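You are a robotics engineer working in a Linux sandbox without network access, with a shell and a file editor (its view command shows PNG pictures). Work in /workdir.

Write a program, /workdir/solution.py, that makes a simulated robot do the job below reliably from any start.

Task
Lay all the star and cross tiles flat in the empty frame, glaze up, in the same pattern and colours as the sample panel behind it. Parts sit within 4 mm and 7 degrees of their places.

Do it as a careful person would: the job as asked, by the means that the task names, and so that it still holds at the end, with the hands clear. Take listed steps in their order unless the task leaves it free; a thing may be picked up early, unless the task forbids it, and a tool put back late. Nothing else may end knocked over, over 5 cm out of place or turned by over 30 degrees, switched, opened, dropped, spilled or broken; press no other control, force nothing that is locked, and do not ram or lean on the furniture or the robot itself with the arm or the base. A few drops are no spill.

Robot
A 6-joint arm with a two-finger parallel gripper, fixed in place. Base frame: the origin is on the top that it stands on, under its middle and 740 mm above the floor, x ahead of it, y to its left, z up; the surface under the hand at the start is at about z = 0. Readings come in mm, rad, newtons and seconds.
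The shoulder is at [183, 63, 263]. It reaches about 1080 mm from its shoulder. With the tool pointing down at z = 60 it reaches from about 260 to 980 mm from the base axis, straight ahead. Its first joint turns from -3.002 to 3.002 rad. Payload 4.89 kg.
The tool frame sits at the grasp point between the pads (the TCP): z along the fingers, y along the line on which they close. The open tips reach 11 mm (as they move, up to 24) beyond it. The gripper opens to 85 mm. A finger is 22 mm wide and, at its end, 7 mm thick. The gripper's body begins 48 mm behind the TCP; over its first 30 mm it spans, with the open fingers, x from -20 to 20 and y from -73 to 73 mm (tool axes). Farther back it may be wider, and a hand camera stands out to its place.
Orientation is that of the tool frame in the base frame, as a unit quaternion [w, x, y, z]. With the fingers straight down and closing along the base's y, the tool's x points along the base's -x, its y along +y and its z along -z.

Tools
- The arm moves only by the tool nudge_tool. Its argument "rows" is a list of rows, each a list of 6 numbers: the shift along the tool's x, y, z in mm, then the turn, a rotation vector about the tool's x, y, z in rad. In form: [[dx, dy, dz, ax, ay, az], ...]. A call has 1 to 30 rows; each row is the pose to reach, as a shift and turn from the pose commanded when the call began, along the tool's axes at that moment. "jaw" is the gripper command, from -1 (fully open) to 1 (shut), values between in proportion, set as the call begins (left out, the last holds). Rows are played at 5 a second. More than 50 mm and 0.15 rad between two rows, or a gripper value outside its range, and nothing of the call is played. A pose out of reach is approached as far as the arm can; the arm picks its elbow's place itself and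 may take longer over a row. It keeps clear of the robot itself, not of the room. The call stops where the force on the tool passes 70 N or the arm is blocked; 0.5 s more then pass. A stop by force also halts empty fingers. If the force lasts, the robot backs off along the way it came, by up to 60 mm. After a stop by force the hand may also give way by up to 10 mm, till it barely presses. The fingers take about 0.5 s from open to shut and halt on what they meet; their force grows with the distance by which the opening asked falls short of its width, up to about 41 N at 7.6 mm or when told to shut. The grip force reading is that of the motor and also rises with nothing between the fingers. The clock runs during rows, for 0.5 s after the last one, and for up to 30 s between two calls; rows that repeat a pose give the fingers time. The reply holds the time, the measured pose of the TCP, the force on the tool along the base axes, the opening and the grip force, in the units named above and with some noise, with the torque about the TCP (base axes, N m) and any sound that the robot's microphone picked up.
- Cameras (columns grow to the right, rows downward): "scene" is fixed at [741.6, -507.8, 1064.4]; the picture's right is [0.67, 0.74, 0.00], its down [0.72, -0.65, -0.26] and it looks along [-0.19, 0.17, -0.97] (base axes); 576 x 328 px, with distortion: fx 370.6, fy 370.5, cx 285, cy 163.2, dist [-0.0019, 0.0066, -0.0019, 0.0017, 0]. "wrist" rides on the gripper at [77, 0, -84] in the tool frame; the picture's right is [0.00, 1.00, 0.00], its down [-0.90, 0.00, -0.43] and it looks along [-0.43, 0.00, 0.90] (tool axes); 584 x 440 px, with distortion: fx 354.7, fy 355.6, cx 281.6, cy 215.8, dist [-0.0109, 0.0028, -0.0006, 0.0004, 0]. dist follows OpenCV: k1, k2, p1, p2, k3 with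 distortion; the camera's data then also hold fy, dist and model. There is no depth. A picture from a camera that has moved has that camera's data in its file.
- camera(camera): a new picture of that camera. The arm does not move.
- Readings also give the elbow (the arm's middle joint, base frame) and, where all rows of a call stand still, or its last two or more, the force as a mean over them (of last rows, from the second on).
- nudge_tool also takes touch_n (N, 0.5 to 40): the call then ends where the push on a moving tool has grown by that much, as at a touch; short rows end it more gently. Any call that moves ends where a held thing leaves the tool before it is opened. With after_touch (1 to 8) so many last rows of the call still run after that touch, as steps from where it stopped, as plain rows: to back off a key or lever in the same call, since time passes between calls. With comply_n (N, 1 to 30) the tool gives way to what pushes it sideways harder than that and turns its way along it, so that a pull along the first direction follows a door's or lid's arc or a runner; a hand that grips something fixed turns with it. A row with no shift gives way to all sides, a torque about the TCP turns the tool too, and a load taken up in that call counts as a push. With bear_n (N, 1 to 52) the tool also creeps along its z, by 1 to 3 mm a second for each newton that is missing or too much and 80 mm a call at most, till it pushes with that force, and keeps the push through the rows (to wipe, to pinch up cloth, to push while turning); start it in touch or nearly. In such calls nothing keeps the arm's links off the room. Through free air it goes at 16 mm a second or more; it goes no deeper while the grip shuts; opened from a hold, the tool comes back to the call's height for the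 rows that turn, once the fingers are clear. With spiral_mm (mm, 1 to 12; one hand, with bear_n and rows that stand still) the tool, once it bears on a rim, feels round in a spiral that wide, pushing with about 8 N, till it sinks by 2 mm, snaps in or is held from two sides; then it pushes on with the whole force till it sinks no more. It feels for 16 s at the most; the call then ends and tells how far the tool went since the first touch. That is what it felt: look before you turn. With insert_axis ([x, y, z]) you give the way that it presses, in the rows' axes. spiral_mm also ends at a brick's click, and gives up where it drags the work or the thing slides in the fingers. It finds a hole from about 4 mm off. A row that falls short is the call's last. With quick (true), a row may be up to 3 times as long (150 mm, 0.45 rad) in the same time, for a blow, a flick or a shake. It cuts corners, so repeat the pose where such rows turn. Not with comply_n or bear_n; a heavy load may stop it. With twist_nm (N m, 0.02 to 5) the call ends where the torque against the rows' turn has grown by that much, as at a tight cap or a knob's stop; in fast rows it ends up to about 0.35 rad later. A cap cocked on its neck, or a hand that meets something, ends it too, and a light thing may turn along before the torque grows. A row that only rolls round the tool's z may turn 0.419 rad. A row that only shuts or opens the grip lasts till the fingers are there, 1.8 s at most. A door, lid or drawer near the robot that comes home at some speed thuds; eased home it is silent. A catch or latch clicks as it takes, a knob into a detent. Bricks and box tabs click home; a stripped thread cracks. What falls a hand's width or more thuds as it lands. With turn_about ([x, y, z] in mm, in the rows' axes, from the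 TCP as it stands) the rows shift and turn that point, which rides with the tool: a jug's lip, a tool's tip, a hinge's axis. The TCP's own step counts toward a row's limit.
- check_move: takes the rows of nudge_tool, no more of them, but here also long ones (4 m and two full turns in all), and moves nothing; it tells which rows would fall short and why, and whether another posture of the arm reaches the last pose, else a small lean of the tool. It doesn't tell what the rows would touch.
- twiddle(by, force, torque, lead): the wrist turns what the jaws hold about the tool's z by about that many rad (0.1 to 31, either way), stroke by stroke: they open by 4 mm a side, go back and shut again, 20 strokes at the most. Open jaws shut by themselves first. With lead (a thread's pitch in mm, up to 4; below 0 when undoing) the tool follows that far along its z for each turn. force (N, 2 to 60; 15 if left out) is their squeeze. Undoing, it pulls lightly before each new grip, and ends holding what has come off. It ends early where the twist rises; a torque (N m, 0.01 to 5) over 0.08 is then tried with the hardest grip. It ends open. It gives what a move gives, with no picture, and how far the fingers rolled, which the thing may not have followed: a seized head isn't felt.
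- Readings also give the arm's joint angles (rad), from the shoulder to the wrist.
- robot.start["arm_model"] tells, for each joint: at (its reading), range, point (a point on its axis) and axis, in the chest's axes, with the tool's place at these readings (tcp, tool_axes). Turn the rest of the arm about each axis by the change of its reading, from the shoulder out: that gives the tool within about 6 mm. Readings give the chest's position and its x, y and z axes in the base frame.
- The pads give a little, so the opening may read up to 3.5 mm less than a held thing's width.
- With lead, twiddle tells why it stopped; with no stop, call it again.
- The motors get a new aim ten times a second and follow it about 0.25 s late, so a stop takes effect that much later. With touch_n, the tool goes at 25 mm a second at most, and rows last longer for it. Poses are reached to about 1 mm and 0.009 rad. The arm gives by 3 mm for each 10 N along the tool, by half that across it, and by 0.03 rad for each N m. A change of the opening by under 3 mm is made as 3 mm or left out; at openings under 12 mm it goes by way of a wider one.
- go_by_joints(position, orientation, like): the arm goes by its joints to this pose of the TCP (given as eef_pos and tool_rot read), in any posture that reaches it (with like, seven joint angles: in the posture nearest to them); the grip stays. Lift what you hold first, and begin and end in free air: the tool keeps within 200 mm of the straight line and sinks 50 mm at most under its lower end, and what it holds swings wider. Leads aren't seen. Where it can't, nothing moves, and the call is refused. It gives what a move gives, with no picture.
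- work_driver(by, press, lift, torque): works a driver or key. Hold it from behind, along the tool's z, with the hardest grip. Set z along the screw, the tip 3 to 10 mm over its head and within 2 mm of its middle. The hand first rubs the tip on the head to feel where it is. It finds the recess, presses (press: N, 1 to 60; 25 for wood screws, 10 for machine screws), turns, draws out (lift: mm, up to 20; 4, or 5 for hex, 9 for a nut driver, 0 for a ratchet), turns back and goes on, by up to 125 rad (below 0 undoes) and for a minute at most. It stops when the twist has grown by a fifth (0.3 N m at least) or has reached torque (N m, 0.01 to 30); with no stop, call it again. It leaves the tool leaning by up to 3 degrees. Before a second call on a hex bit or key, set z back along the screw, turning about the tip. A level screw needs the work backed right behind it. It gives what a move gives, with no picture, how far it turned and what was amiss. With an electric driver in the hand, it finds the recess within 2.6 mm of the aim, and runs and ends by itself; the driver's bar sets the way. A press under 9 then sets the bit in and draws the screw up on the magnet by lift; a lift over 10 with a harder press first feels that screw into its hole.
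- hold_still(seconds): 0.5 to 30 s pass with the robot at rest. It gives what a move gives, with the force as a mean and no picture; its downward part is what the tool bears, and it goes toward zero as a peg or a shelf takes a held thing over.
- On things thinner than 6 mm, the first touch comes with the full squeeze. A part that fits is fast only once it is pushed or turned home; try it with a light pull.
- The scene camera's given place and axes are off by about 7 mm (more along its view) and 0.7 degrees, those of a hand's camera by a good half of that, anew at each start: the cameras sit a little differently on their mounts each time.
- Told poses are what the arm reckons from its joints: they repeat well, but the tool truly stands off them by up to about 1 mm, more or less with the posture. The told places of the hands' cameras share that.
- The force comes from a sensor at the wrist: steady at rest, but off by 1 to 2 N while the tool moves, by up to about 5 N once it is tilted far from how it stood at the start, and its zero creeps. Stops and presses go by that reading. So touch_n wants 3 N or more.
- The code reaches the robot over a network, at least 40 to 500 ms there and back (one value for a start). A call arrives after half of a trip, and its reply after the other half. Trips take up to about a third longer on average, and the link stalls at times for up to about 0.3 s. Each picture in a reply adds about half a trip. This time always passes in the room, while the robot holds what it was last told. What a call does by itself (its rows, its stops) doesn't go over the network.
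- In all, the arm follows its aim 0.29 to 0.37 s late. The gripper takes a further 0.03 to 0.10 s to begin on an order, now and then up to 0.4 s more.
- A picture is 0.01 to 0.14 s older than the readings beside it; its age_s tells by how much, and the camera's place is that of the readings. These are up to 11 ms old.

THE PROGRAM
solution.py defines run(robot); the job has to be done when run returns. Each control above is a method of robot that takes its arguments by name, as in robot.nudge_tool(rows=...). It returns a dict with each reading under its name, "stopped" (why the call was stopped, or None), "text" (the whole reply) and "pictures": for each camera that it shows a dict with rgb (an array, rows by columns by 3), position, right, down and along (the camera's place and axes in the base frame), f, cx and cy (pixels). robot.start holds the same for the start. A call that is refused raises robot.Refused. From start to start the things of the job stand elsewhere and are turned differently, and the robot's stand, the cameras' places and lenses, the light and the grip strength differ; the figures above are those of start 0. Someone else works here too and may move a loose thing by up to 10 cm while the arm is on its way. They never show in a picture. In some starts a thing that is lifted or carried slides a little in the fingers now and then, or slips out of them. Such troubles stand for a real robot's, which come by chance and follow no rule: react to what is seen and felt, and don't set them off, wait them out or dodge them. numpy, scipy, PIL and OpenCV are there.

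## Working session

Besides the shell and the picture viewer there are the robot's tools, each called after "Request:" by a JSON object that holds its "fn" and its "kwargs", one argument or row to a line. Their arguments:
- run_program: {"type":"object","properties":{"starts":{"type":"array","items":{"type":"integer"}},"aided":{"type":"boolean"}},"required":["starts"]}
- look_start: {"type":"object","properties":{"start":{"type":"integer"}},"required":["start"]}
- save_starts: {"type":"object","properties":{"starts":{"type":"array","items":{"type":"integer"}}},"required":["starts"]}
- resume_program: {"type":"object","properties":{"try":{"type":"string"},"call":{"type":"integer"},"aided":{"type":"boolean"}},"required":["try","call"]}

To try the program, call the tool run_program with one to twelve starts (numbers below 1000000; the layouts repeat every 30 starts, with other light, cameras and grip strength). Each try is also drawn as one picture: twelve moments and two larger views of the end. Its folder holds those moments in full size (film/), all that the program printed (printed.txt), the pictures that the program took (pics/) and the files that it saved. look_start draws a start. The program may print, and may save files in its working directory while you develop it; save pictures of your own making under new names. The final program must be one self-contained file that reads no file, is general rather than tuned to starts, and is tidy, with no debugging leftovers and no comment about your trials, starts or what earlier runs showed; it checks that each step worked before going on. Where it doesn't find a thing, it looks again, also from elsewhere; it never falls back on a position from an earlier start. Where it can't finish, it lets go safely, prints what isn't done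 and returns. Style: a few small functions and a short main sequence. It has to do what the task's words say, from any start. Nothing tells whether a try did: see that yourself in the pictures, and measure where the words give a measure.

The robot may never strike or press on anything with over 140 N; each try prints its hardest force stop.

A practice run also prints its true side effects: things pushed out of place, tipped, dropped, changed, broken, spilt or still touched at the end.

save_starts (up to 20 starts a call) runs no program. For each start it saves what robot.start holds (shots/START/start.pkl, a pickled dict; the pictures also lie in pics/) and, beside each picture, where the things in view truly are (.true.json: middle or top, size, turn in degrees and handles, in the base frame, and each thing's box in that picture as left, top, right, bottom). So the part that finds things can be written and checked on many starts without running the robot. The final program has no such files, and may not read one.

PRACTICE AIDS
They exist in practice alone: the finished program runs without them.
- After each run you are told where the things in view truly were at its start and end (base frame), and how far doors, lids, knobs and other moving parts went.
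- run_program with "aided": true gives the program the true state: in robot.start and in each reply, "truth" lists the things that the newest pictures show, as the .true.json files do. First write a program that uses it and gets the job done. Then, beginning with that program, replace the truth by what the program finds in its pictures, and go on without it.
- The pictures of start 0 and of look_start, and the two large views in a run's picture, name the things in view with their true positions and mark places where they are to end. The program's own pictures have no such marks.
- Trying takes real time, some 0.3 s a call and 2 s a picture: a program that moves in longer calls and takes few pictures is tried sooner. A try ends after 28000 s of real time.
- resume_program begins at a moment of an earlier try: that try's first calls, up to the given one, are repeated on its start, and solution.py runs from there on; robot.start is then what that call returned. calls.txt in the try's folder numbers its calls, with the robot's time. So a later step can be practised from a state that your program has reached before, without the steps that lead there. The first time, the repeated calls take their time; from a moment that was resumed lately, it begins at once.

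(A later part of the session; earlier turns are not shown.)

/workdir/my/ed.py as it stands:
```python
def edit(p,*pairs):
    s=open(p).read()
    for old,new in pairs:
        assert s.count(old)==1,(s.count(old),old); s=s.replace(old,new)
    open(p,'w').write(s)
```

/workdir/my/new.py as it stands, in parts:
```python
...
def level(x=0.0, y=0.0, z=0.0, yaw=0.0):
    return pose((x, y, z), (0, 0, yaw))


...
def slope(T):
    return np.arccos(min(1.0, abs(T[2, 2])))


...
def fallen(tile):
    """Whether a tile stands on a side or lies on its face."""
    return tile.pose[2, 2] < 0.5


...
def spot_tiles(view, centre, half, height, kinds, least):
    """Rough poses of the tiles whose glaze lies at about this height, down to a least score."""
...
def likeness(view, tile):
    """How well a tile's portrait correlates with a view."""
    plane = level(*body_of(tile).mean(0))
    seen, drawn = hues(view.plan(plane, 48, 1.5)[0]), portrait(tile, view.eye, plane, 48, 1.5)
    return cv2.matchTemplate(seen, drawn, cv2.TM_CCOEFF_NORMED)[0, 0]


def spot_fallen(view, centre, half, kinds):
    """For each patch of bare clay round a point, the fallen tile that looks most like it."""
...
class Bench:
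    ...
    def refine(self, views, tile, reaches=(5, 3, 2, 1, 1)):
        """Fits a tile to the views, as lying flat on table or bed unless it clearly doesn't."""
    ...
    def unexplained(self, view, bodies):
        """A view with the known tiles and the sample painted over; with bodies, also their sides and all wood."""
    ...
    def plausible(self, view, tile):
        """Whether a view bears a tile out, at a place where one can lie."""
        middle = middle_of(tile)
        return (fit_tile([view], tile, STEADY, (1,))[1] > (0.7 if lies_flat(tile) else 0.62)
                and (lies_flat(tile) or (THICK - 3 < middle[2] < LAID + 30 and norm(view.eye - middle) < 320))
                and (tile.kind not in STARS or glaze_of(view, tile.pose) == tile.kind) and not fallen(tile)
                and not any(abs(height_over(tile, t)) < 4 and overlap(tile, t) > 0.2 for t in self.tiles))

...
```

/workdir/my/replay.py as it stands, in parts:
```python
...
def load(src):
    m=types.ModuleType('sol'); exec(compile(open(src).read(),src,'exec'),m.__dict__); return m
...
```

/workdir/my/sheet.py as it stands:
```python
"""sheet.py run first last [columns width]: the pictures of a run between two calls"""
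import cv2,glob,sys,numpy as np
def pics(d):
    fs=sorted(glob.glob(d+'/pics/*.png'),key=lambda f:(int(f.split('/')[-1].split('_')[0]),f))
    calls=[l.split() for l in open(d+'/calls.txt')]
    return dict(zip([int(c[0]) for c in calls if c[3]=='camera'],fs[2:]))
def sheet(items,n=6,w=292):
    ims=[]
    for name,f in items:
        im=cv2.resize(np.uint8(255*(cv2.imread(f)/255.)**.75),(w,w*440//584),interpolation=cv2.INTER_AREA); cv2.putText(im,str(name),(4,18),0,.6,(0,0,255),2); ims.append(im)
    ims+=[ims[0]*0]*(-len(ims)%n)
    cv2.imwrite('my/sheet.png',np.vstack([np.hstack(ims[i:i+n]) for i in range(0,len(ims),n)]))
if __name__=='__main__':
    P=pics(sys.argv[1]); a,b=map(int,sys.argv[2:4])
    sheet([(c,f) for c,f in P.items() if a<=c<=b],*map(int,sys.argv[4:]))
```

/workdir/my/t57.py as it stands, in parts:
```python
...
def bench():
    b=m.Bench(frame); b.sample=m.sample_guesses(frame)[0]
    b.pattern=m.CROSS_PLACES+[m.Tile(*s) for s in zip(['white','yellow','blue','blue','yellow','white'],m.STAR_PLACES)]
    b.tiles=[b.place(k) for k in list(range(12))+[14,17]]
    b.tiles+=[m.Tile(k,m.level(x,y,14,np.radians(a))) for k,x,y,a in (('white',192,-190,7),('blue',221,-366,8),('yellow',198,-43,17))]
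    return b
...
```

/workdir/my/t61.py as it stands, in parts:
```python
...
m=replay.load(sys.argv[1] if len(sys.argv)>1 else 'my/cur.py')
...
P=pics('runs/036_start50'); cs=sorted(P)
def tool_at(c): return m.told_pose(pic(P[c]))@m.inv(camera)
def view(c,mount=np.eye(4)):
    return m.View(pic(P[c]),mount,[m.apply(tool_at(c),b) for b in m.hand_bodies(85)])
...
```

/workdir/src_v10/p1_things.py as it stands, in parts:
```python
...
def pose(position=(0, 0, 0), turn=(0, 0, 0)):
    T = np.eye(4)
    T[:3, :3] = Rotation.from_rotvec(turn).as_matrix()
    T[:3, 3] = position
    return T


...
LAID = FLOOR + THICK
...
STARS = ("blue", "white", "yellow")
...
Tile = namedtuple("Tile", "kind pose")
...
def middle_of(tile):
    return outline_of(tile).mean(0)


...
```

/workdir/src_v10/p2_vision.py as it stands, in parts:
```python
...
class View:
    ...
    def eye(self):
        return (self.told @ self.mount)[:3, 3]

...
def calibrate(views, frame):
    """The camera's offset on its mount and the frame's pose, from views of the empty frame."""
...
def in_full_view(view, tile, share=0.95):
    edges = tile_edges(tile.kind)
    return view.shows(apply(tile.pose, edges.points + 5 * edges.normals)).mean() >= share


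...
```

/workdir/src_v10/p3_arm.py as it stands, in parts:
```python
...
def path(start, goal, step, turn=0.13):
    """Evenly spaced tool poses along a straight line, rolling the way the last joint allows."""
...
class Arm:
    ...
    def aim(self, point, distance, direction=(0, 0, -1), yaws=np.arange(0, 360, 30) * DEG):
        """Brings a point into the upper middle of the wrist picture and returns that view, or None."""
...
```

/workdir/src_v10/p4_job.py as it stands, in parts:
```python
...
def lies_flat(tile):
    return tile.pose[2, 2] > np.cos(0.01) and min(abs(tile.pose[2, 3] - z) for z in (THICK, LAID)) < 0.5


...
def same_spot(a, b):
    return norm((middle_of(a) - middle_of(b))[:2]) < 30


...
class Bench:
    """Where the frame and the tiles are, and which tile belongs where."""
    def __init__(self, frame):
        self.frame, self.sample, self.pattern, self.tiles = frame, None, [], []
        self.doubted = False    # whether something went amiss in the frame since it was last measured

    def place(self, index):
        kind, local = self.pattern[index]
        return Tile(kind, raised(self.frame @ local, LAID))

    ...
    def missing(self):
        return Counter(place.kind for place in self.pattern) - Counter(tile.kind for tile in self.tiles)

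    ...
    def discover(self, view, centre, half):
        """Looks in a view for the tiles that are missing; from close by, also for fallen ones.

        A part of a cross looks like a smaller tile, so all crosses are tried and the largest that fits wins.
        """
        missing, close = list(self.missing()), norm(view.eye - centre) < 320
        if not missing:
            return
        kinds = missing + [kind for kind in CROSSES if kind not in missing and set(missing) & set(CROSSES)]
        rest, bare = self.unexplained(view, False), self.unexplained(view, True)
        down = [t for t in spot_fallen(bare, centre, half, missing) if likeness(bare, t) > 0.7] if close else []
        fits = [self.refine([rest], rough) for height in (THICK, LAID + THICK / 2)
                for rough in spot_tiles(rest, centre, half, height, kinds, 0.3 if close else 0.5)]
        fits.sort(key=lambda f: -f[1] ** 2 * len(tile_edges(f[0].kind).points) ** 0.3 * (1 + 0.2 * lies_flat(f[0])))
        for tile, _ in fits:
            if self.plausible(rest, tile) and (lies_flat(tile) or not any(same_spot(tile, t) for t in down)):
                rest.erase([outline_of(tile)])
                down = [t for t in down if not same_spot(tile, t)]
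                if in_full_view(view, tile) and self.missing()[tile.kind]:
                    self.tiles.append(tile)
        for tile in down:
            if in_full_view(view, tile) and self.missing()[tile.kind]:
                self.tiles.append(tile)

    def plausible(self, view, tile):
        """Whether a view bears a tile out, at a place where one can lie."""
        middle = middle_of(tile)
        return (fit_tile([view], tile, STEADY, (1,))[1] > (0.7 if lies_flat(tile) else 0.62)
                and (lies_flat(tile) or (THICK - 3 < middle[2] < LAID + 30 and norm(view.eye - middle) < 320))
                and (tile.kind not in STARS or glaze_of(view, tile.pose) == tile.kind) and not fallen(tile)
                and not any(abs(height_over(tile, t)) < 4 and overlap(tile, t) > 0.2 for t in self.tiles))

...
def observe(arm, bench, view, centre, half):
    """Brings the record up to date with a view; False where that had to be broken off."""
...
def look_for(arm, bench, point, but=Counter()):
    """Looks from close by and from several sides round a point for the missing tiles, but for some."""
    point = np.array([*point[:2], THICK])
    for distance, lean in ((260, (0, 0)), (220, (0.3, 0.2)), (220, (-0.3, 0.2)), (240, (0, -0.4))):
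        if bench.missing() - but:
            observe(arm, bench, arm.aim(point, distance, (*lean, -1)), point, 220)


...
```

View /workdir/my/sheet_a.png

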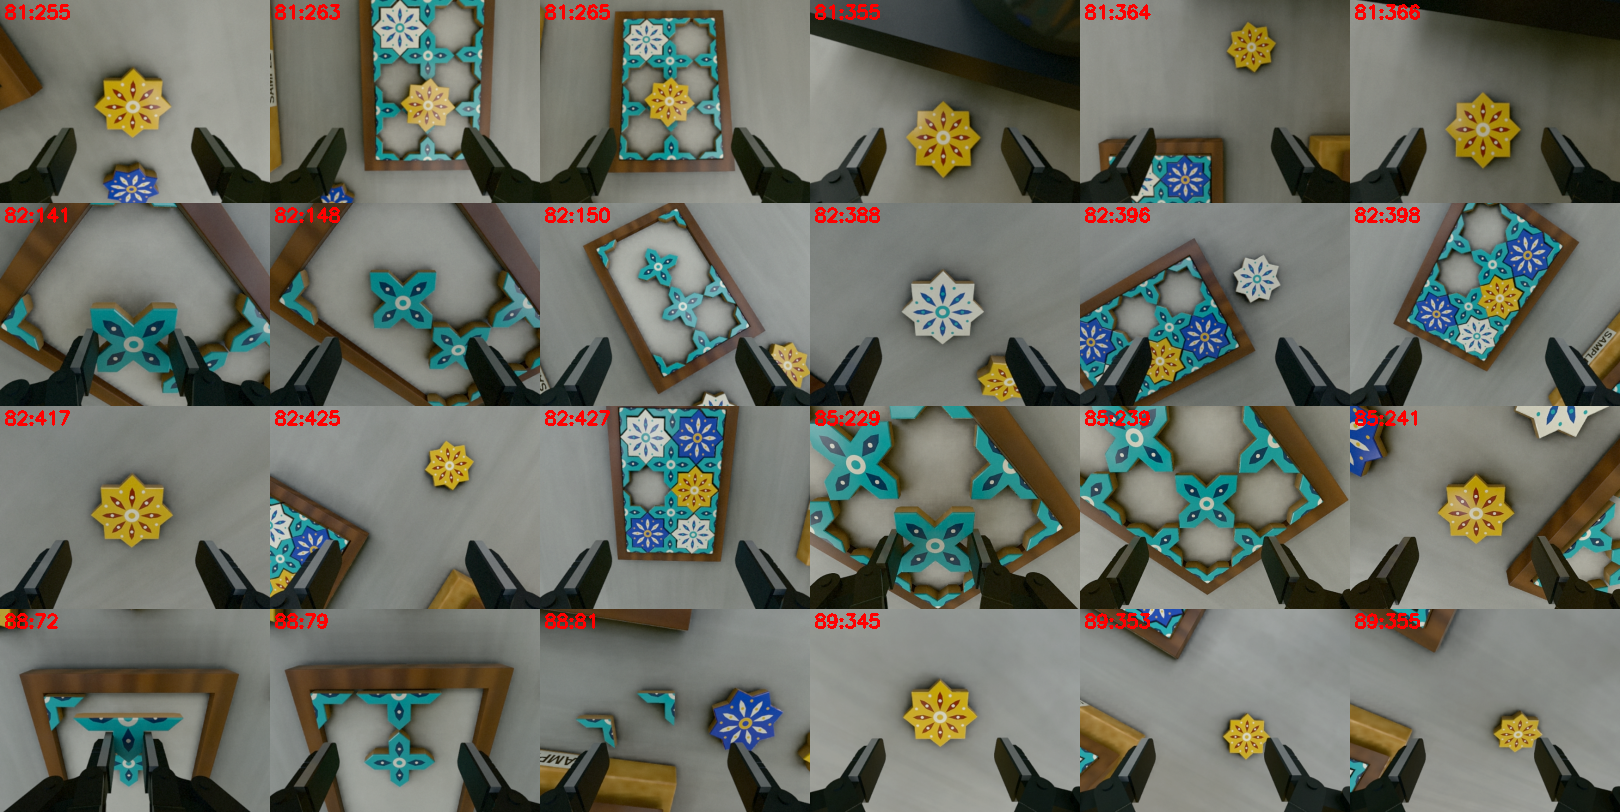

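View /workdir/my/sheet.png

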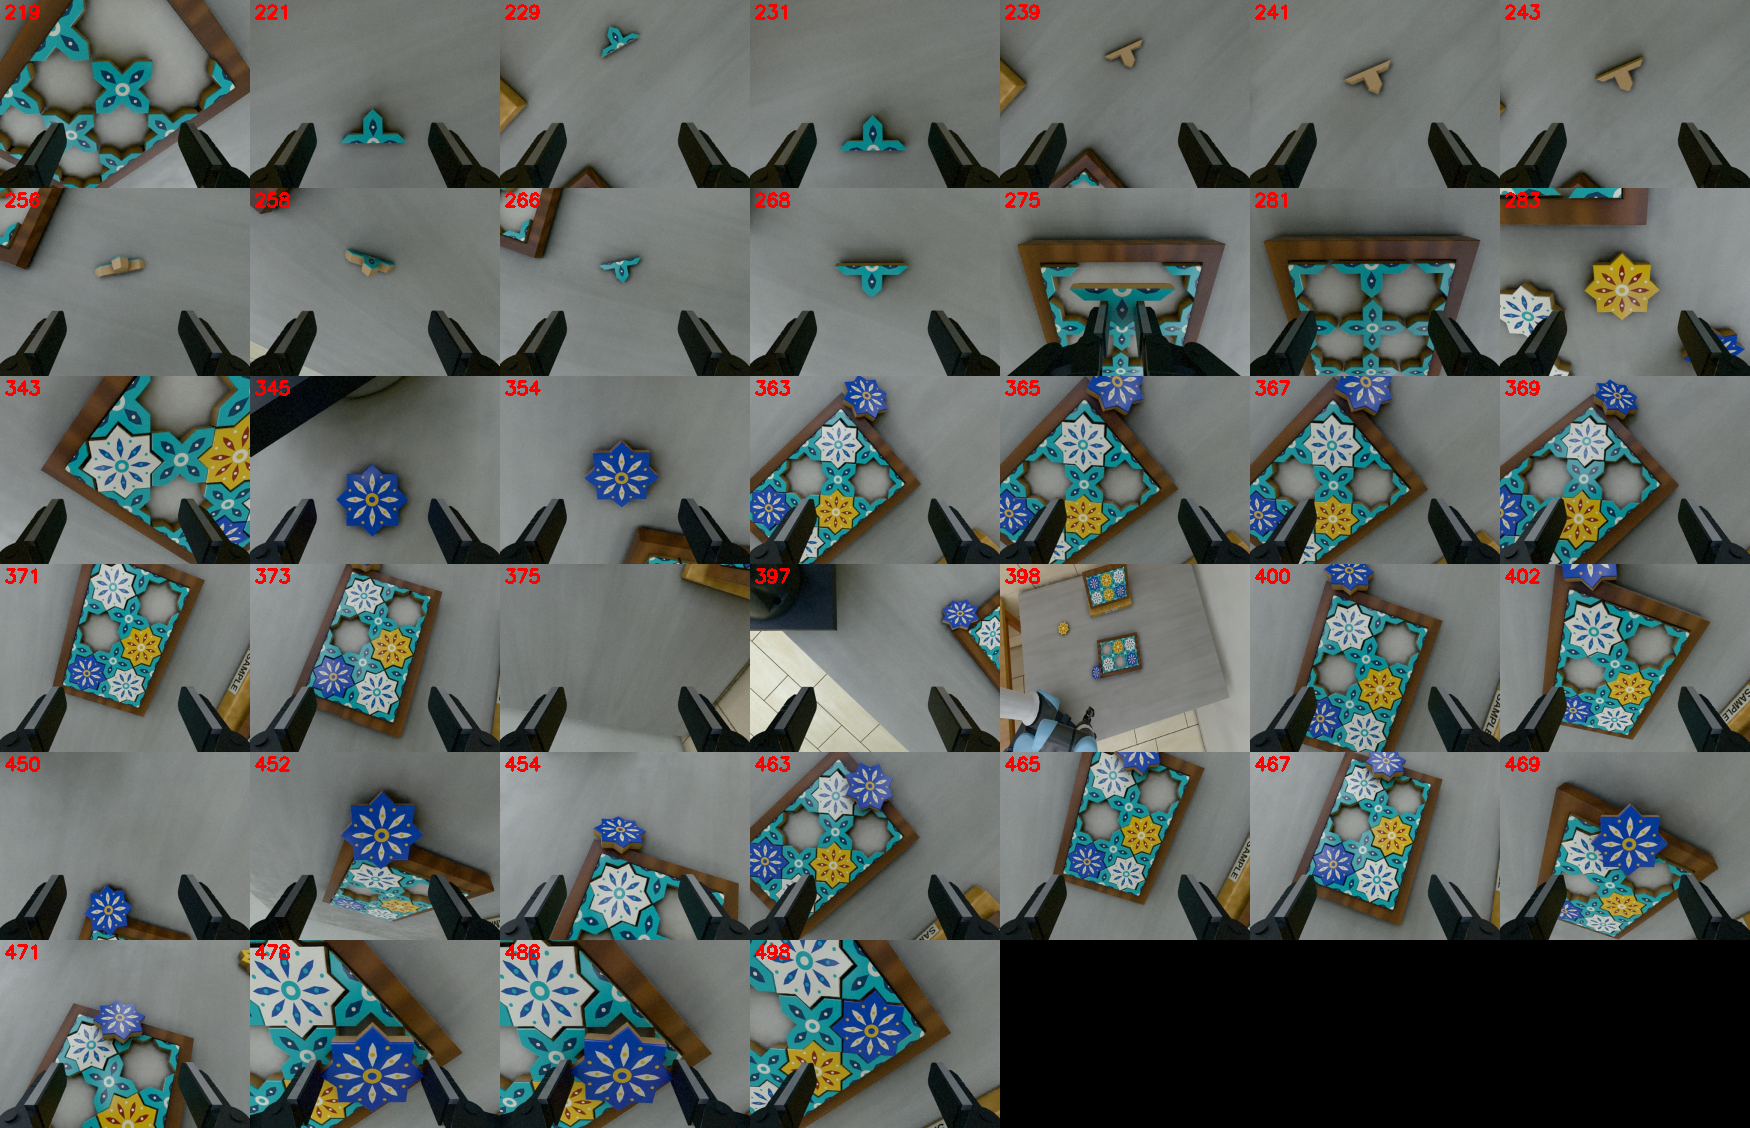

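```bash
cd /workdir && python3 - <<'E'
import sys; sys.path.insert(0,'my')
from ed import edit
edit('src/p4_job.py',
('''        self.doubted = False    # whether something went amiss in the frame since it was last measured
''','''        self.doubted = False    # whether something went amiss in the frame since it was last measured
        self.glimpses = []      # where the last view hinted at a missing tile without showing it well enough
'''),
('''        missing, close = list(self.missing()), norm(view.eye - centre) < 320
''','''        missing, close, known = list(self.missing()), norm(view.eye - centre) < 320, len(self.tiles)
'''),
('''            if in_full_view(view, tile) and self.missing()[tile.kind]:
                self.tiles.append(tile)

''','''            if in_full_view(view, tile) and self.missing()[tile.kind]:
                self.tiles.append(tile)
        self.glimpses = [middle_of(tile) for tile in [t for t, quality in fits if quality > 0.62] + down
                         if self.missing()[tile.kind] and not any(same_spot(tile, t) for t in self.tiles[known:])]

'''),
('''    """Looks from close by and from several sides round a point for the missing tiles, but for some."""
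''','''    """Looks from close by and from several sides round a point for the missing tiles, but for some.

    What a view only gives a glimpse of gets a look of its own.
    """
'''),
('''            observe(arm, bench, arm.aim(point, distance, (*lean, -1)), point, 220)
''','''            seen = observe(arm, bench, arm.aim(point, distance, (*lean, -1)), point, 220)
            if seen and bench.glimpses and bench.missing() - but:
                spot = np.array([*bench.glimpses[0][:2], LAID])
                observe(arm, bench, arm.aim(spot, 220, (*lean, -1)), spot, 150)
'''))
E
cat src/p1_things.py src/p2_vision.py src/p3_arm.py src/p4_job.py > my/new.py
cat > my/t67.py <<'E'
import sys; sys.path.insert(0,'my')
import t61; from t61 import *
L=pickle.load(open('my/layouts30.pkl','rb'))
def test(run,lay,laid,loose,calls):
    t61.P=pics(run); cs=sorted(t61.P); l=L[lay]
    mount,frame,q=m.calibrate([view(c) for c in cs[:4]],l['frame']); print(run,round(q,2))
    for c in calls:
        if 'scene' in t61.P[c]: continue
        b=m.Bench(frame); b.sample=l['sample']; b.pattern=[m.Tile(*p) for p in l['pattern']]
        b.tiles=[b.place(k) for k in laid]+[m.Tile(*t) for t in l['tiles'] if any(m.norm(t[1][:2,3]-p)<20 for p in loose)]
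        n=len(b.tiles); v=view(c,mount); ray=(tool_at(c)@camera)[:3,:3]@[0,-.1,1]
        b.discover(v,v.eye+ray*(14-v.eye[2])/ray[2],220)
        print(' ',c,dict(b.missing()),'found',[(t.kind,m.middle_of(t)) for t in b.tiles[n:]],'glimpses',b.glimpses)
print([(k,p[0],p[1][:2,3]) for k,p in enumerate(L[0]['pattern'])][12:])
test('runs/035_start21',21,list(range(12))+[14,17],[(192,-190),(221,-366),(198,-43)],(306,308,310,312))
t61.P=pics('runs/037_start86')
test('runs/037_start86',26,list(range(12))+[12,13,14,17],[(-220,475)],[c for c in sorted(t61.P) if 362<c<452])
E
python3 my/t67.py my/new.py | cut -c1-200
```

```text
[(12, 'white', array([-80., -40.])), (13, 'yellow', array([  0., -40.])), (14, 'blue', array([ 80., -40.])), (15, 'blue', array([-80.,  40.])), (16, 'yellow', array([ 0., 40.])), (17, 'white', array([
runs/035_start21 0.94
  306 {'yellow': 1} found [] glimpses [array([ 423.3, -322.7,   43.9]), array([ 423.3, -322.7,   44. ]), array([ 417.3, -328.8,    5. ])]
  308 {'yellow': 1} found [] glimpses [array([ 422.7, -322.9,   43.6]), array([ 422.7, -322.9,   43.6])]
  310 {'yellow': 1} found [] glimpses [array([ 423.4, -322.8,   43.5])]
  312 {'yellow': 1} found [] glimpses [array([ 422.7, -323. ,   42.7]), array([ 422.8, -322.9,   42.8])]
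runs/037_start86 0.99
  363 {'blue': 1} found [] glimpses [array([110.8, 398.9,  28.6]), array([110.8, 399. ,  28.7])]
  365 {'blue': 1} found [] glimpses [array([110.7, 398.9,  28.7]), array([110.7, 398.9,  28.7])]
  367 {'blue': 1} found [] glimpses [array([110.8, 398.7,  28.9]), array([110.8, 398.7,  28.9])]
  369 {'blue': 1} found [] glimpses [array([164.2, 586.5,   5. ])]
  371 {} found [('blue', array([163.3, 588.1,   5. ]))] glimpses []
  373 {} found [('blue', array([161.3, 585.8,   5. ]))] glimpses []
  375 {'blue': 1} found [] glimpses []
  377 {'blue': 1} found [] glimpses []
  379 {'blue': 1} found [] glimpses []
  381 {'blue': 1} found [] glimpses []
  383 {'blue': 1} found [] glimpses [array([110.7, 398.1,  27.9]), array([110.6, 398.1,  28. ])]
  385 {'blue': 1} found [] glimpses []
  387 {'blue': 1} found [] glimpses []
  389 {'blue': 1} found [] glimpses []
  391 {'blue': 1} found [] glimpses []
  393 {'blue': 1} found [] glimpses []
  395 {'blue': 1} found [] glimpses []
  397 {'blue': 1} found [] glimpses [array([111.1, 397.2,  29.1])]
  400 {} found [('blue', array([163.4, 588.4,   5. ]))] glimpses []
  402 {'blue': 1} found [] glimpses [array([107.8, 397.9,  39.3])]
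  404 {} found [('blue', array([163.5, 588.2,   5. ]))] glimpses []
  406 {} found [('blue', array([163.2, 585.9,   5. ]))] glimpses []
  408 {} found [('blue', array([161.2, 586.1,   5. ]))] glimpses []
  410 {} found [('blue', array([162. , 586.2,   5. ]))] glimpses []
  412 {} found [('blue', array([161.6, 586. ,   5. ]))] glimpses []
  414 {'blue': 1} found [] glimpses []
  416 {'blue': 1} found [] glimpses []
  418 {'blue': 1} found [] glimpses []
  420 {'blue': 1} found [] glimpses []
  422 {'blue': 1} found [] glimpses []
  424 {'blue': 1} found [] glimpses []
  426 {'blue': 1} found [] glimpses []
  428 {'blue': 1} found [] glimpses []
  430 {'blue': 1} found [] glimpses []
  432 {'blue': 1} found [] glimpses []
  434 {'blue': 1} found [] glimpses []
  436 {'blue': 1} found [] glimpses []
  438 {'blue': 1} found [] glimpses []
  440 {'blue': 1} found [] glimpses []
  442 {'blue': 1} found [] glimpses []
  444 {'blue': 1} found [] glimpses []
  446 {'blue': 1} found [] glimpses []
  448 {'blue': 1} found [] glimpses [array([110.7, 398.1,  28.1]), array([110.7, 398.1,  28.1])]
  450 {} found [('blue', array([111.2, 398.7,  27.1]))] glimpses []
```

```bash
cd /workdir && grep -n "def browns" -A12 src/p2_vision.py; grep -n "def hues" -A8 src/p2_vision.py; grep -n "def likeness" -A14 src/p2_vision.py; grep -n "def spot_fallen" -A26 src/p2_vision.py; grep -n "def glaze_of" -A14 src/p2_vision.py
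```

```text
240:def browns(colours):
241-    """Where colours are those of wood, and where those of bare clay."""
242-    red, green, blue = np.moveaxis(colours, -1, 0)
243-    yellowness = (green - blue) / np.maximum(red - blue, 0.01)
244-    wooden = yellowness < np.where(red > 0.9, 0.42, 0.54)
245-    return wooden & (blue < 0.9 * red), ~wooden & (yellowness < 0.8) & (blue < 0.7 * red)
246-
247-
248-def portrait(tile, eye, plane, half, scale):
249-    """The hues of a tile on a grey ground, as a plan of a level plane shows them from eye."""
250-    faces = [(face, GLAZE[tile.kind]) for face in faces_of(tile, 0, 2)] + [(face, CLAY) for face in faces_of(tile, 2)]
251-    if apply(inv(tile.pose), eye)[2] > 0:
252-        faces.reverse()
235:def hues(colours):
236-    """Colours without their brightness."""
237-    return colours / np.maximum(colours.sum(-1, keepdims=True), 0.2)
238-
239-
240-def browns(colours):
241-    """Where colours are those of wood, and where those of bare clay."""
242-    red, green, blue = np.moveaxis(colours, -1, 0)
243-    yellowness = (green - blue) / np.maximum(red - blue, 0.01)
262:def likeness(view, tile):
263-    """How well a tile's portrait correlates with a view."""
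264-    plane = level(*body_of(tile).mean(0))
265-    seen, drawn = hues(view.plan(plane, 48, 1.5)[0]), portrait(tile, view.eye, plane, 48, 1.5)
266-    return cv2.matchTemplate(seen, drawn, cv2.TM_CCOEFF_NORMED)[0, 0]
267-
268-
269-def spot_fallen(view, centre, half, kinds):
270-    """For each patch of bare clay round a point, the fallen tile that looks most like it."""
271-    ground, square = level(*centre[:2], 20), np.ones((3, 3))
272-    clay = np.uint8(browns(view.plan(ground, half, 2)[0])[1])
273-    _, _, patches, middles = cv2.connectedComponentsWithStats(cv2.dilate(cv2.erode(clay, square), square, iterations=2))
274-    rests = [resting(kind, *way) for kind in kinds for way in [(180, 0)] + [(90, side) for side in SIDES[kind]]]
275-    for k in [k for k in np.argsort(-patches[:, cv2.CC_STAT_AREA]) if 60 < patches[k, cv2.CC_STAT_AREA] < 2000][:4]:
276-        plane = ground @ level(*2 * (middles[k] - len(clay) // 2))
269:def spot_fallen(view, centre, half, kinds):
270-    """For each patch of bare clay round a point, the fallen tile that looks most like it."""
271-    ground, square = level(*centre[:2], 20), np.ones((3, 3))
272-    clay = np.uint8(browns(view.plan(ground, half, 2)[0])[1])
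273-    _, _, patches, middles = cv2.connectedComponentsWithStats(cv2.dilate(cv2.erode(clay, square), square, iterations=2))
274-    rests = [resting(kind, *way) for kind in kinds for way in [(180, 0)] + [(90, side) for side in SIDES[kind]]]
275-    for k in [k for k in np.argsort(-patches[:, cv2.CC_STAT_AREA]) if 60 < patches[k, cv2.CC_STAT_AREA] < 2000][:4]:
276-        plane = ground @ level(*2 * (middles[k] - len(clay) // 2))
277-        plan, options = hues(view.plan(plane, 74, 2)[0]), []
278-        for rest, yaw in product(rests, np.arange(0, 360, 15) * DEG):
279-            tile = Tile(rest.kind, level(*plane[:2, 3], 5, yaw) @ rest.pose)
280-            scores = cv2.matchTemplate(plan, portrait(tile, view.eye, plane, 48, 2), cv2.TM_CCOEFF_NORMED)
281-            _, score, _, at = cv2.minMaxLoc(scores)
282-            options.append((score, Tile(tile.kind, level(*2 * (np.array(at) - len(scores) // 2)) @ tile.pose)))
283-        yield max(options, key=lambda option: option[0])[1]
284-
285-
286-def fit_fallen(views, tile, ground=None):
287-    """Moves a fallen tile, freely or along a ground, till it looks most like the views.  Returns it and a score."""
288-    ways = np.eye(6)
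289-    if ground is not None:
290-        tile, ways = Tile(tile.kind, raised(tile.pose, ground - body_of(tile)[:, 2].min())), ways[[0, 1, 5]]
291-    centre, x = level(*body_of(tile).mean(0)), np.zeros(len(ways))
292-
293-    def moved(x):
294-        return Tile(tile.kind, centre @ pose(x @ ways[:, :3], x @ ways[:, 3:] / 25) @ inv(centre) @ tile.pose)
295-
220:def glaze_of(view, T):
221-    """Which colour the star at pose T has."""
222-    spots = np.vstack([turned([[17, 0], [21, 0]], (k + 0.5) * np.pi / 4) for k in range(8)])
223-    colours, seen = view.sample(view.project(apply(T, lifted(spots)))[None])
224-    if seen.sum() < 6:
225-        return None
226-    red, _, blue = np.median(colours[seen], 0)
227-    return "blue" if blue > 1.3 * red else "yellow" if red > 1.4 * blue else "white"
228-
229-
230-def in_full_view(view, tile, share=0.95):
231-    edges = tile_edges(tile.kind)
232-    return view.shows(apply(tile.pose, edges.points + 5 * edges.normals)).mean() >= share
233-
234-
```

```bash
cd /workdir && cat > my/t68.py <<'E'
import sys; sys.path.insert(0,'my')
import t61; from t61 import *
L=pickle.load(open('my/layouts30.pkl','rb'))
def test(run,lay,laid,loose,calls):
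    t61.P=pics(run); cs=sorted(t61.P); l=L[lay]
    mount,frame,q=m.calibrate([view(c) for c in cs[:4]],l['frame']); print(run,round(q,2))
    for c in calls:
        if c not in t61.P or 'scene' in t61.P[c]: continue
        b=m.Bench(frame); b.sample=l['sample']; b.pattern=[m.Tile(*p) for p in l['pattern']]
        b.tiles=[b.place(k) for k in laid]+[m.Tile(*t) for t in l['tiles'] if any(m.norm(t[1][:2,3]-p)<20 for p in loose)]
        n=len(b.tiles); v=view(c,mount); ray=(tool_at(c)@camera)[:3,:3]@[0,-.1,1]; centre=v.eye+ray*(14-v.eye[2])/ray[2]
        bare=b.unexplained(v,True); down=[(round(m.likeness(bare,t),2),round(m.slope(t.pose)/m.DEG)) for t in m.spot_fallen(bare,centre,220,list(b.missing()))]
        b.discover(v,centre,220)
        print(' ',c,'found',[(t.kind,'FALLEN'*int(m.fallen(t)),m.middle_of(t)) for t in b.tiles[n:]],'down',down,'glimpses',len(b.glimpses))
if __name__=='__main__':
    test('runs/035_start21',21,list(range(12))+[14,17],[(192,-190),(221,-366),(198,-43)],list(range(306,317))+list(range(343,360))+[464,466])
    test('runs/037_start81',21,list(range(12))+[17],[(192,-190),(221,-366),(198,-43),(315,-80)],range(262,273))
E
python3 my/t68.py my/new.py | cut -c1-160
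```

```text
runs/035_start21 0.94
  306 found [] down [(np.float32(0.71), 0)] glimpses 3
  308 found [] down [(np.float32(0.58), 90)] glimpses 2
  310 found [] down [(np.float32(0.66), 90)] glimpses 1
  312 found [] down [(np.float32(0.56), 0)] glimpses 2
  314 found [('yellow', '', array([ 423.1, -322.8,   44.4]))] down [(np.float32(0.69), 0)] glimpses 0
  316 found [('yellow', '', array([ 423.2, -323. ,   43.4]))] down [(np.float32(0.68), 90)] glimpses 0
  343 found [('yellow', '', array([ 422.6, -323.5,   44.7]))] down [(np.float32(0.54), 0)] glimpses 0
  345 found [('yellow', '', array([ 422.2, -323.6,   44. ]))] down [(np.float32(0.58), 0)] glimpses 0
  347 found [('yellow', '', array([ 422.8, -323.9,   43.2]))] down [(np.float32(0.51), 0), (np.float32(0.29), 0)] glimpses 0
  349 found [('yellow', '', array([ 422.7, -323.1,   43. ]))] down [(np.float32(0.67), 0)] glimpses 0
  351 found [('yellow', 'FALLEN', array([ 418.3, -330. ,    5. ]))] down [(np.float32(0.73), 0)] glimpses 0
  353 found [('yellow', '', array([ 422.6, -322.8,   44.3]))] down [(np.float32(0.66), 0)] glimpses 0
  355 found [] down [(np.float32(0.44), 90)] glimpses 1
  357 found [('yellow', '', array([ 422.7, -322.5,   43.5]))] down [(np.float32(0.59), 0)] glimpses 0
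  359 found [] down [(np.float32(0.34), 0), (np.float32(0.41), 90)] glimpses 0
  464 found [('yellow', '', array([ 422.2, -323.1,   43.5]))] down [(np.float32(0.64), 0)] glimpses 0
  466 found [('yellow', '', array([ 423.1, -323.9,   43.6]))] down [(np.float32(0.51), 0), (np.float32(0.29), 0)] glimpses 0
runs/037_start81 0.97
  263 found [('yellow', '', array([ 491.2, -236.6,   46.1]))] down [(np.float32(0.62), 0)] glimpses 0
  265 found [('yellow', '', array([ 490.5, -237.1,   45.8]))] down [(np.float32(0.69), 0)] glimpses 0
  267 found [('yellow', '', array([ 491.9, -236.8,   46.2]))] down [(np.float32(0.69), 0)] glimpses 0
  269 found [('yellow', '', array([ 491.4, -236.8,   44.9]))] down [(np.float32(0.56), 90), (np.float32(0.26), 90)] glimpses 0
  271 found [('yellow', '', array([ 490.1, -237.2,   46.7]))] down [(np.float32(0.67), 0)] glimpses 0
```

```bash
cd /workdir && grep -l "UPSET" runs/*/log.txt 2>/dev/null | while read f; do echo $f; grep -E "UPSET" $f | cut -c1-110; done | head -50; grep -hE "FALLEN" runs/*/log.txt | grep -E "white|yellow|blue" | cut -c1-120 | head
```

```text
[247 422s] FALLEN yellow@@[ 391.  -329.7   12. ] low5.0 tip180 down-0 n15 -> yellow@@[ 390.  -329.3    7. ] low0.0 tip18
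[261 457s] FALLEN yellow@@[ 423.1 -404.3   36.4] low0.7 tip90 down-22 n60 -> None
[267 462s] FALLEN yellow@@[ 399.3 -432.2   12. ] low5.0 tip180 down-0 n0 -> yellow@@[ 397.6 -434.4    7. ] low-0.0 tip18
[280 497s] FALLEN yellow@@[ 482.1 -434.7   36.7] low1.0 tip90 down-67 n60 -> None
[414 713s] FALLEN yellow@@[ 458.9 -353.5   12. ] low5.0 tip180 down-0 n15 -> yellow@@[ 456.9 -354.7   20.6] low-3.6 tip1
[427 748s] FALLEN yellow@@[ 512.6 -403.8   36.4] low0.7 tip90 down-67 n61 -> yellow@@[ 511.8 -405.7   35.7] low0.0 tip90
[276 531s] FALLEN yellow@@[ 401.6 -357.6   12. ] low5.0 tip180 down-94 n94 -> yellow@@[ 400.9 -359.5   35.2] low19.7 tip
[289 566s] FALLEN yellow@@[ 328.  -387.8   37.3] low1.6 tip90 down-23 n62 -> None
[425 824s] FALLEN yellow@@[ 456.  -393.8   12. ] low5.0 tip180 down-0 n15 -> yellow@@[ 452.6 -394.1   22.5] low4.0 tip16
[439 862s] FALLEN yellow@@[ 451.3 -473.3   38.9] low3.2 tip90 down-113 n152 -> None
```

```bash
cd /workdir && grep -E "FALLEN" runs/*/log.txt | grep -E "(white|yellow|blue)@" | cut -c1-75; ls runs/*/rec.pkl | wc -l
```

```text
runs/021_start30/log.txt:[247 422s] FALLEN yellow@@[ 391.  -329.7   12. ] l
runs/021_start30/log.txt:[261 457s] FALLEN yellow@@[ 423.1 -404.3   36.4] l
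runs/021_start30/log.txt:[267 462s] FALLEN yellow@@[ 399.3 -432.2   12. ] l
runs/021_start30/log.txt:[280 497s] FALLEN yellow@@[ 482.1 -434.7   36.7] l
runs/021_start30/log.txt:[414 713s] FALLEN yellow@@[ 458.9 -353.5   12. ] l
runs/021_start30/log.txt:[427 748s] FALLEN yellow@@[ 512.6 -403.8   36.4] l
runs/021_start34/log.txt:[276 531s] FALLEN yellow@@[ 401.6 -357.6   12. ] l
runs/021_start34/log.txt:[289 566s] FALLEN yellow@@[ 328.  -387.8   37.3] l
runs/021_start34/log.txt:[425 824s] FALLEN yellow@@[ 456.  -393.8   12. ] l
runs/021_start34/log.txt:[439 862s] FALLEN yellow@@[ 451.3 -473.3   38.9] l
runs/021_start34/log.txt:[445 870s] FALLEN yellow@@[ 474.8 -486.9   12. ] l
runs/021_start34/log.txt:[458 905s] FALLEN yellow@@[ 390.7 -475.5   37. ] l
runs/021_start40/log.txt:[342 586s] FALLEN yellow@@[359.3 110.7  12. ] low5
runs/021_start40/log.txt:[355 620s] FALLEN yellow@@[405.1  39.3  37.1] low1
runs/021_start40/log.txt:[361 627s] FALLEN yellow@@[395.9   1.2  12. ] low5
runs/021_start40/log.txt:[374 661s] FALLEN yellow@@[464.8  39.8  36.9] low1
runs/021_start40/log.txt:[507 876s] FALLEN yellow@@[437.3  97.2  12. ] low5
runs/021_start40/log.txt:[520 910s] FALLEN yellow@@[495.3  40.1  37.1] low1
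runs/021_start40/log.txt:[533 943s] FALLEN yellow@@[555.1  39.9  36.8] low1
runs/021_start44/log.txt:[305 501s] FALLEN yellow@@[383.6 121.8  12. ] low5
runs/021_start44/log.txt:[319 535s] FALLEN yellow@@[417.8  47.8  38.4] low2
runs/021_start44/log.txt:[325 541s] FALLEN yellow@@[413.5  15.5  12. ] low5
runs/021_start44/log.txt:[339 575s] FALLEN yellow@@[477.7  47.6  37.5] low1
runs/021_start44/log.txt:[444 736s] FALLEN yellow@@[455.8  94.1  12. ] low5
runs/021_start44/log.txt:[458 772s] FALLEN yellow@@[388.3  46.7  36.8] low1
runs/021_start44/log.txt:[472 803s] FALLEN yellow@@[477.7  47.6  37.4] low1
runs/022_start33/log.txt:[267 430s] FALLEN yellow@@[376.2 120.   12. ] low5
runs/022_start33/log.txt:[391 618s] FALLEN yellow@@[453.9 105.1  12. ] low5
runs/022_start33/log.txt:[405 652s] FALLEN yellow@@[506.7  55.8  38.8] low3
runs/022_start33/log.txt:[418 680s] FALLEN yellow@@[570.9  -0.2  36.6] low0
runs/022_start37/log.txt:[263 433s] FALLEN yellow@@[ 373.9 -338.1   12. ] l
runs/022_start37/log.txt:[276 467s] FALLEN yellow@@[ 289.9 -338.9   36.4] l
runs/022_start37/log.txt:[290 500s] FALLEN yellow@@[ 322.6 -397.5   37.6] l
runs/022_start37/log.txt:[447 753s] FALLEN yellow@@[ 446.1 -368.4   12. ] l
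runs/022_start37/log.txt:[460 786s] FALLEN yellow@@[ 383.9 -424.3   36.7] l
runs/022_start37/log.txt:[473 818s] FALLEN yellow@@[ 415.7 -482.7   36.9] l
runs/022_start40/log.txt:[310 510s] FALLEN yellow@@[370.5 105.2  12. ] low5
runs/022_start40/log.txt:[323 543s] FALLEN yellow@@[405.4  40.9  36.8] low1
runs/022_start40/log.txt:[337 577s] FALLEN yellow@@[465.5 -20.5  37.3] low1
runs/022_start40/log.txt:[476 803s] FALLEN yellow@@[439.8  97.   12. ] low5
runs/022_start40/log.txt:[489 836s] FALLEN yellow@@[495.9  39.4  36.7] low1
runs/022_start40/log.txt:[502 866s] FALLEN yellow@@[405.8   8.4  37.1] low1
runs/022_start40/log.txt:[516 898s] FALLEN yellow@@[436.   39.5  35.9] low0
runs/022_start44/log.txt:[377 626s] FALLEN yellow@@[399.4 135.5  12. ] low5
runs/022_start44/log.txt:[391 659s] FALLEN yellow@@[326.9 165.5  36.8] low1
runs/022_start44/log.txt:[404 690s] FALLEN yellow@@[326.2 255.8  36.3] low0
runs/022_start44/log.txt:[432 743s] FALLEN yellow@@[454.  105.5  12. ] low5
runs/022_start44/log.txt:[444 770s] FALLEN yellow@@[465.7 104.7  12. ] low5
runs/022_start44/log.txt:[457 802s] FALLEN yellow@@[418.6  46.3  36.2] low0
runs/022_start44/log.txt:[471 834s] FALLEN yellow@@[478.5  17.3  37.2] low1
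111
```

```bash
cd /workdir && cat > my/t69.py <<'E'
import sys; sys.path.insert(0,'my')
import t61; from t61 import *
import re
from sheet import sheet
L=pickle.load(open('my/layouts30.pkl','rb')); items=[]
for run in ['021_start30','021_start34','021_start40','021_start44','022_start33','022_start37','022_start40','022_start44']:
    d='runs/'+run; t61.P=pics(d); cs=sorted(t61.P); l=L[int(run[-2:])%30]
    mount,frame,q=m.calibrate([view(c) for c in cs[:4]],l['frame']); out=[]
    b=m.Bench(frame); b.sample=l['sample']; b.pattern=[m.Tile(*p) for p in l['pattern']]
    for line in open(d+'/log.txt'):
        r=re.match(r'\[(\d+) .*FALLEN yellow@@\[([^\]]*)\] low\S+ tip(\d+)',line)
        if not r: continue
        c=max(k for k in cs if k<=int(r[1])); p=np.array(r[2].split(),float); v=view(c,mount)
        fits=[b.refine([v],t) for h in (14,30) for t in m.spot_tiles(v,p,80,h,['yellow'],.3)]
        fits=[(q,t) for t,q in fits if m.same_spot(t,m.Tile('yellow',m.level(*p))) and b.plausible(v,t)]
        best=max([q for q,t in fits],default=0); out.append(f'{r[3]}:{best:.2f}'); items.append((f'{r[3]} {best:.2f}',t61.P[c]))
    print(run,round(q,2),out)
sheet(items[::2][:24],8,200)
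E
python3 my/t69.py my/new.py
```

```text
021_start30 0.96 ['180:0.99', '90:0.00', '180:0.00', '90:0.00', '180:0.99', '90:0.00']
021_start34 0.97 ['180:0.99', '90:0.00', '180:0.99', '90:0.00', '180:0.00', '90:0.00']
021_start40 0.99 ['180:0.99', '90:0.00', '180:0.00', '90:0.99', '180:0.99', '90:0.99', '90:0.00']
021_start44 0.97 ['180:1.00', '90:0.00', '180:0.00', '90:0.00', '180:0.99', '90:0.00', '90:0.00']
022_start33 1.0 ['180:0.99', '180:0.99', '90:0.00', '90:0.00']
022_start37 0.96 ['180:0.99', '90:0.99', '90:0.00', '180:1.00', '90:0.99', '90:0.00']
022_start40 0.98 ['180:0.99', '90:0.00', '90:0.00', '180:0.99', '90:0.99', '90:0.00', '90:0.00']
022_start44 0.97 ['180:0.99', '90:0.00', '90:0.00', '180:0.99', '180:0.99', '90:0.99', '90:0.00']
```

View /workdir/my/sheet.png

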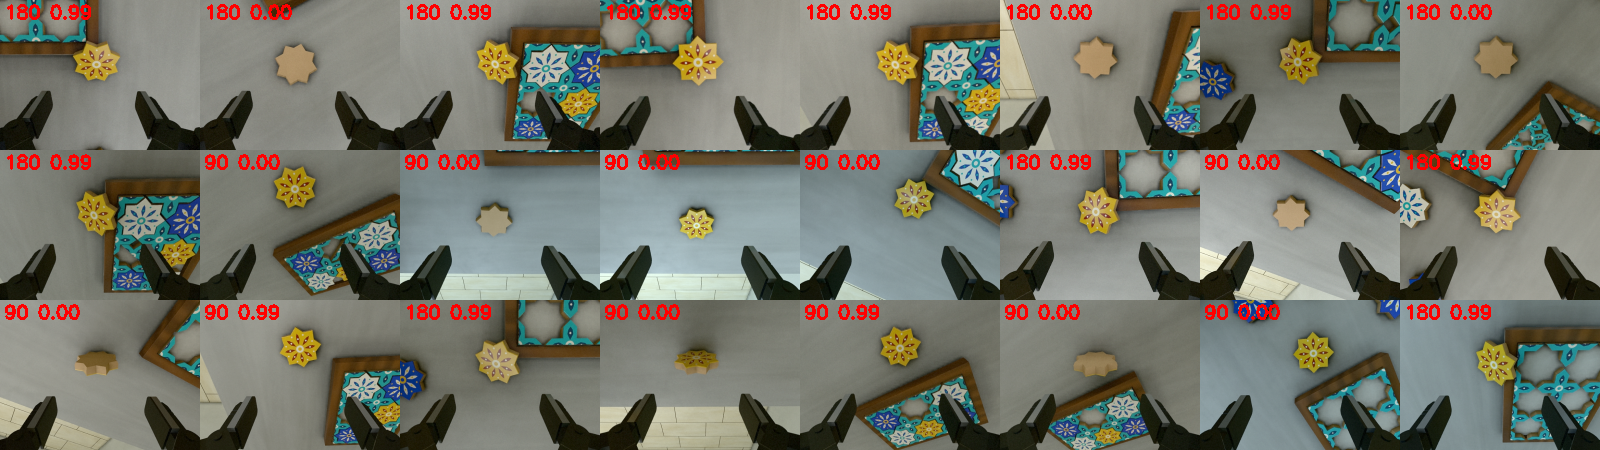

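```bash
cd /workdir && python3 - <<'E'
import sys; sys.path.insert(0,'my')
from ed import edit
edit('src/p4_job.py',
('''        for tile, _ in fits:
            if self.plausible(rest, tile) and (lies_flat(tile) or not any(same_spot(tile, t) for t in down)):
''','''        for tile, quality in fits:
            glaze_up = lies_flat(tile) or (tile.kind in STARS and quality > 0.85)
            if self.plausible(rest, tile) and (glaze_up or not any(same_spot(tile, t) for t in down)):
'''),
('''        for tile in down:
            if in_full_view(view, tile) and self.missing()[tile.kind]:
                self.tiles.append(tile)
        self.glimpses''','''        for tile in down:
            self.add(view, tile)
        self.glimpses'''),
('''                if in_full_view(view, tile) and self.missing()[tile.kind]:
                    self.tiles.append(tile)
''','''                self.add(view, tile)
'''),
('''    def plausible(self, view, tile):
''','''    def add(self, view, tile):
        """Records a tile if one of its kind is missing and the view shows all of it."""
        if in_full_view(view, tile) and self.missing()[tile.kind]:
            self.tiles.append(tile)

    def plausible(self, view, tile):
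'''))
E
cat src/p1_things.py src/p2_vision.py src/p3_arm.py src/p4_job.py > my/new.py; grep -n "def discover" -A34 src/p4_job.py; python3 my/t68.py my/new.py | grep -E "306|351|FALLEN|runs" | cut -c1-140
cat > my/t70.py <<'E'
import sys; sys.path.insert(0,'my')
import t61; from t61 import *
import re
L=pickle.load(open('my/layouts30.pkl','rb'))
for run in ['021_start30','021_start40','022_start33','022_start44']:
    d='runs/'+run; t61.P=pics(d); cs=sorted(t61.P); l=L[int(run[-2:])%30]
    mount,frame,q=m.calibrate([view(c) for c in cs[:4]],l['frame']); out=[]
    for line in open(d+'/log.txt'):
        r=re.match(r'\[(\d+) .*FALLEN yellow@@\[([^\]]*)\] low\S+ tip(\d+)',line)
        if not r: continue
        b=m.Bench(frame); b.sample=l['sample']; b.pattern=[m.Tile('yellow',np.eye(4))]
        c=max(k for k in cs if k<=int(r[1])); p=np.array(r[2].split(),float); b.discover(view(c,mount),p,80)
        out.append([round(np.degrees(np.arccos(t.pose[2,2].clip(-1,1)))) for t in b.tiles])
    print(run,out)
E
python3 my/t70.py my/new.py
```

```text
155:    def discover(self, view, centre, half):
156-        """Looks in a view for the tiles that are missing; from close by, also for fallen ones.
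157-
158-        A part of a cross looks like a smaller tile, so all crosses are tried and the largest that fits wins.
159-        """
160-        missing, close, known = list(self.missing()), norm(view.eye - centre) < 320, len(self.tiles)
161-        if not missing:
162-            return
163-        kinds = missing + [kind for kind in CROSSES if kind not in missing and set(missing) & set(CROSSES)]
164-        rest, bare = self.unexplained(view, False), self.unexplained(view, True)
165-        down = [t for t in spot_fallen(bare, centre, half, missing) if likeness(bare, t) > 0.7] if close else []
166-        fits = [self.refine([rest], rough) for height in (THICK, LAID + THICK / 2)
167-                for rough in spot_tiles(rest, centre, half, height, kinds, 0.3 if close else 0.5)]
168-        fits.sort(key=lambda f: -f[1] ** 2 * len(tile_edges(f[0].kind).points) ** 0.3 * (1 + 0.2 * lies_flat(f[0])))
169-        for tile, quality in fits:
170-            glaze_up = lies_flat(tile) or (tile.kind in STARS and quality > 0.85)
171-            if self.plausible(rest, tile) and (glaze_up or not any(same_spot(tile, t) for t in down)):
172-                rest.erase([outline_of(tile)])
173-                down = [t for t in down if not same_spot(tile, t)]
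174-                self.add(view, tile)
175-        for tile in down:
176-            self.add(view, tile)
177-        self.glimpses = [middle_of(tile) for tile in [t for t, quality in fits if quality > 0.62] + down
178-                         if self.missing()[tile.kind] and not any(same_spot(tile, t) for t in self.tiles[known:])]
179-
180-    def add(self, view, tile):
181-        """Records a tile if one of its kind is missing and the view shows all of it."""
182-        if in_full_view(view, tile) and self.missing()[tile.kind]:
183-            self.tiles.append(tile)
184-
185-    def plausible(self, view, tile):
186-        """Whether a view bears a tile out, at a place where one can lie."""
187-        middle = middle_of(tile)
188-        return (fit_tile([view], tile, STEADY, (1,))[1] > (0.7 if lies_flat(tile) else 0.62)
189-                and (lies_flat(tile) or (THICK - 3 < middle[2] < LAID + 30 and norm(view.eye - middle) < 320))
runs/035_start21 0.94
  306 found [] down [(np.float32(0.71), 0)] glimpses 2
  351 found [('yellow', '', array([ 422.6, -323.2,   43.4]))] down [(np.float32(0.73), 0)] glimpses 0
runs/037_start81 0.97
021_start30 [[34], [180], [180], [0], [28], [90]]
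021_start40 [[26], [180], [180], [0], [33], [0], [0]]
022_start33 [[32], [27], [180], [0]]
022_start44 [[14], [0], [90], [33], [32], [0], [90]]
```

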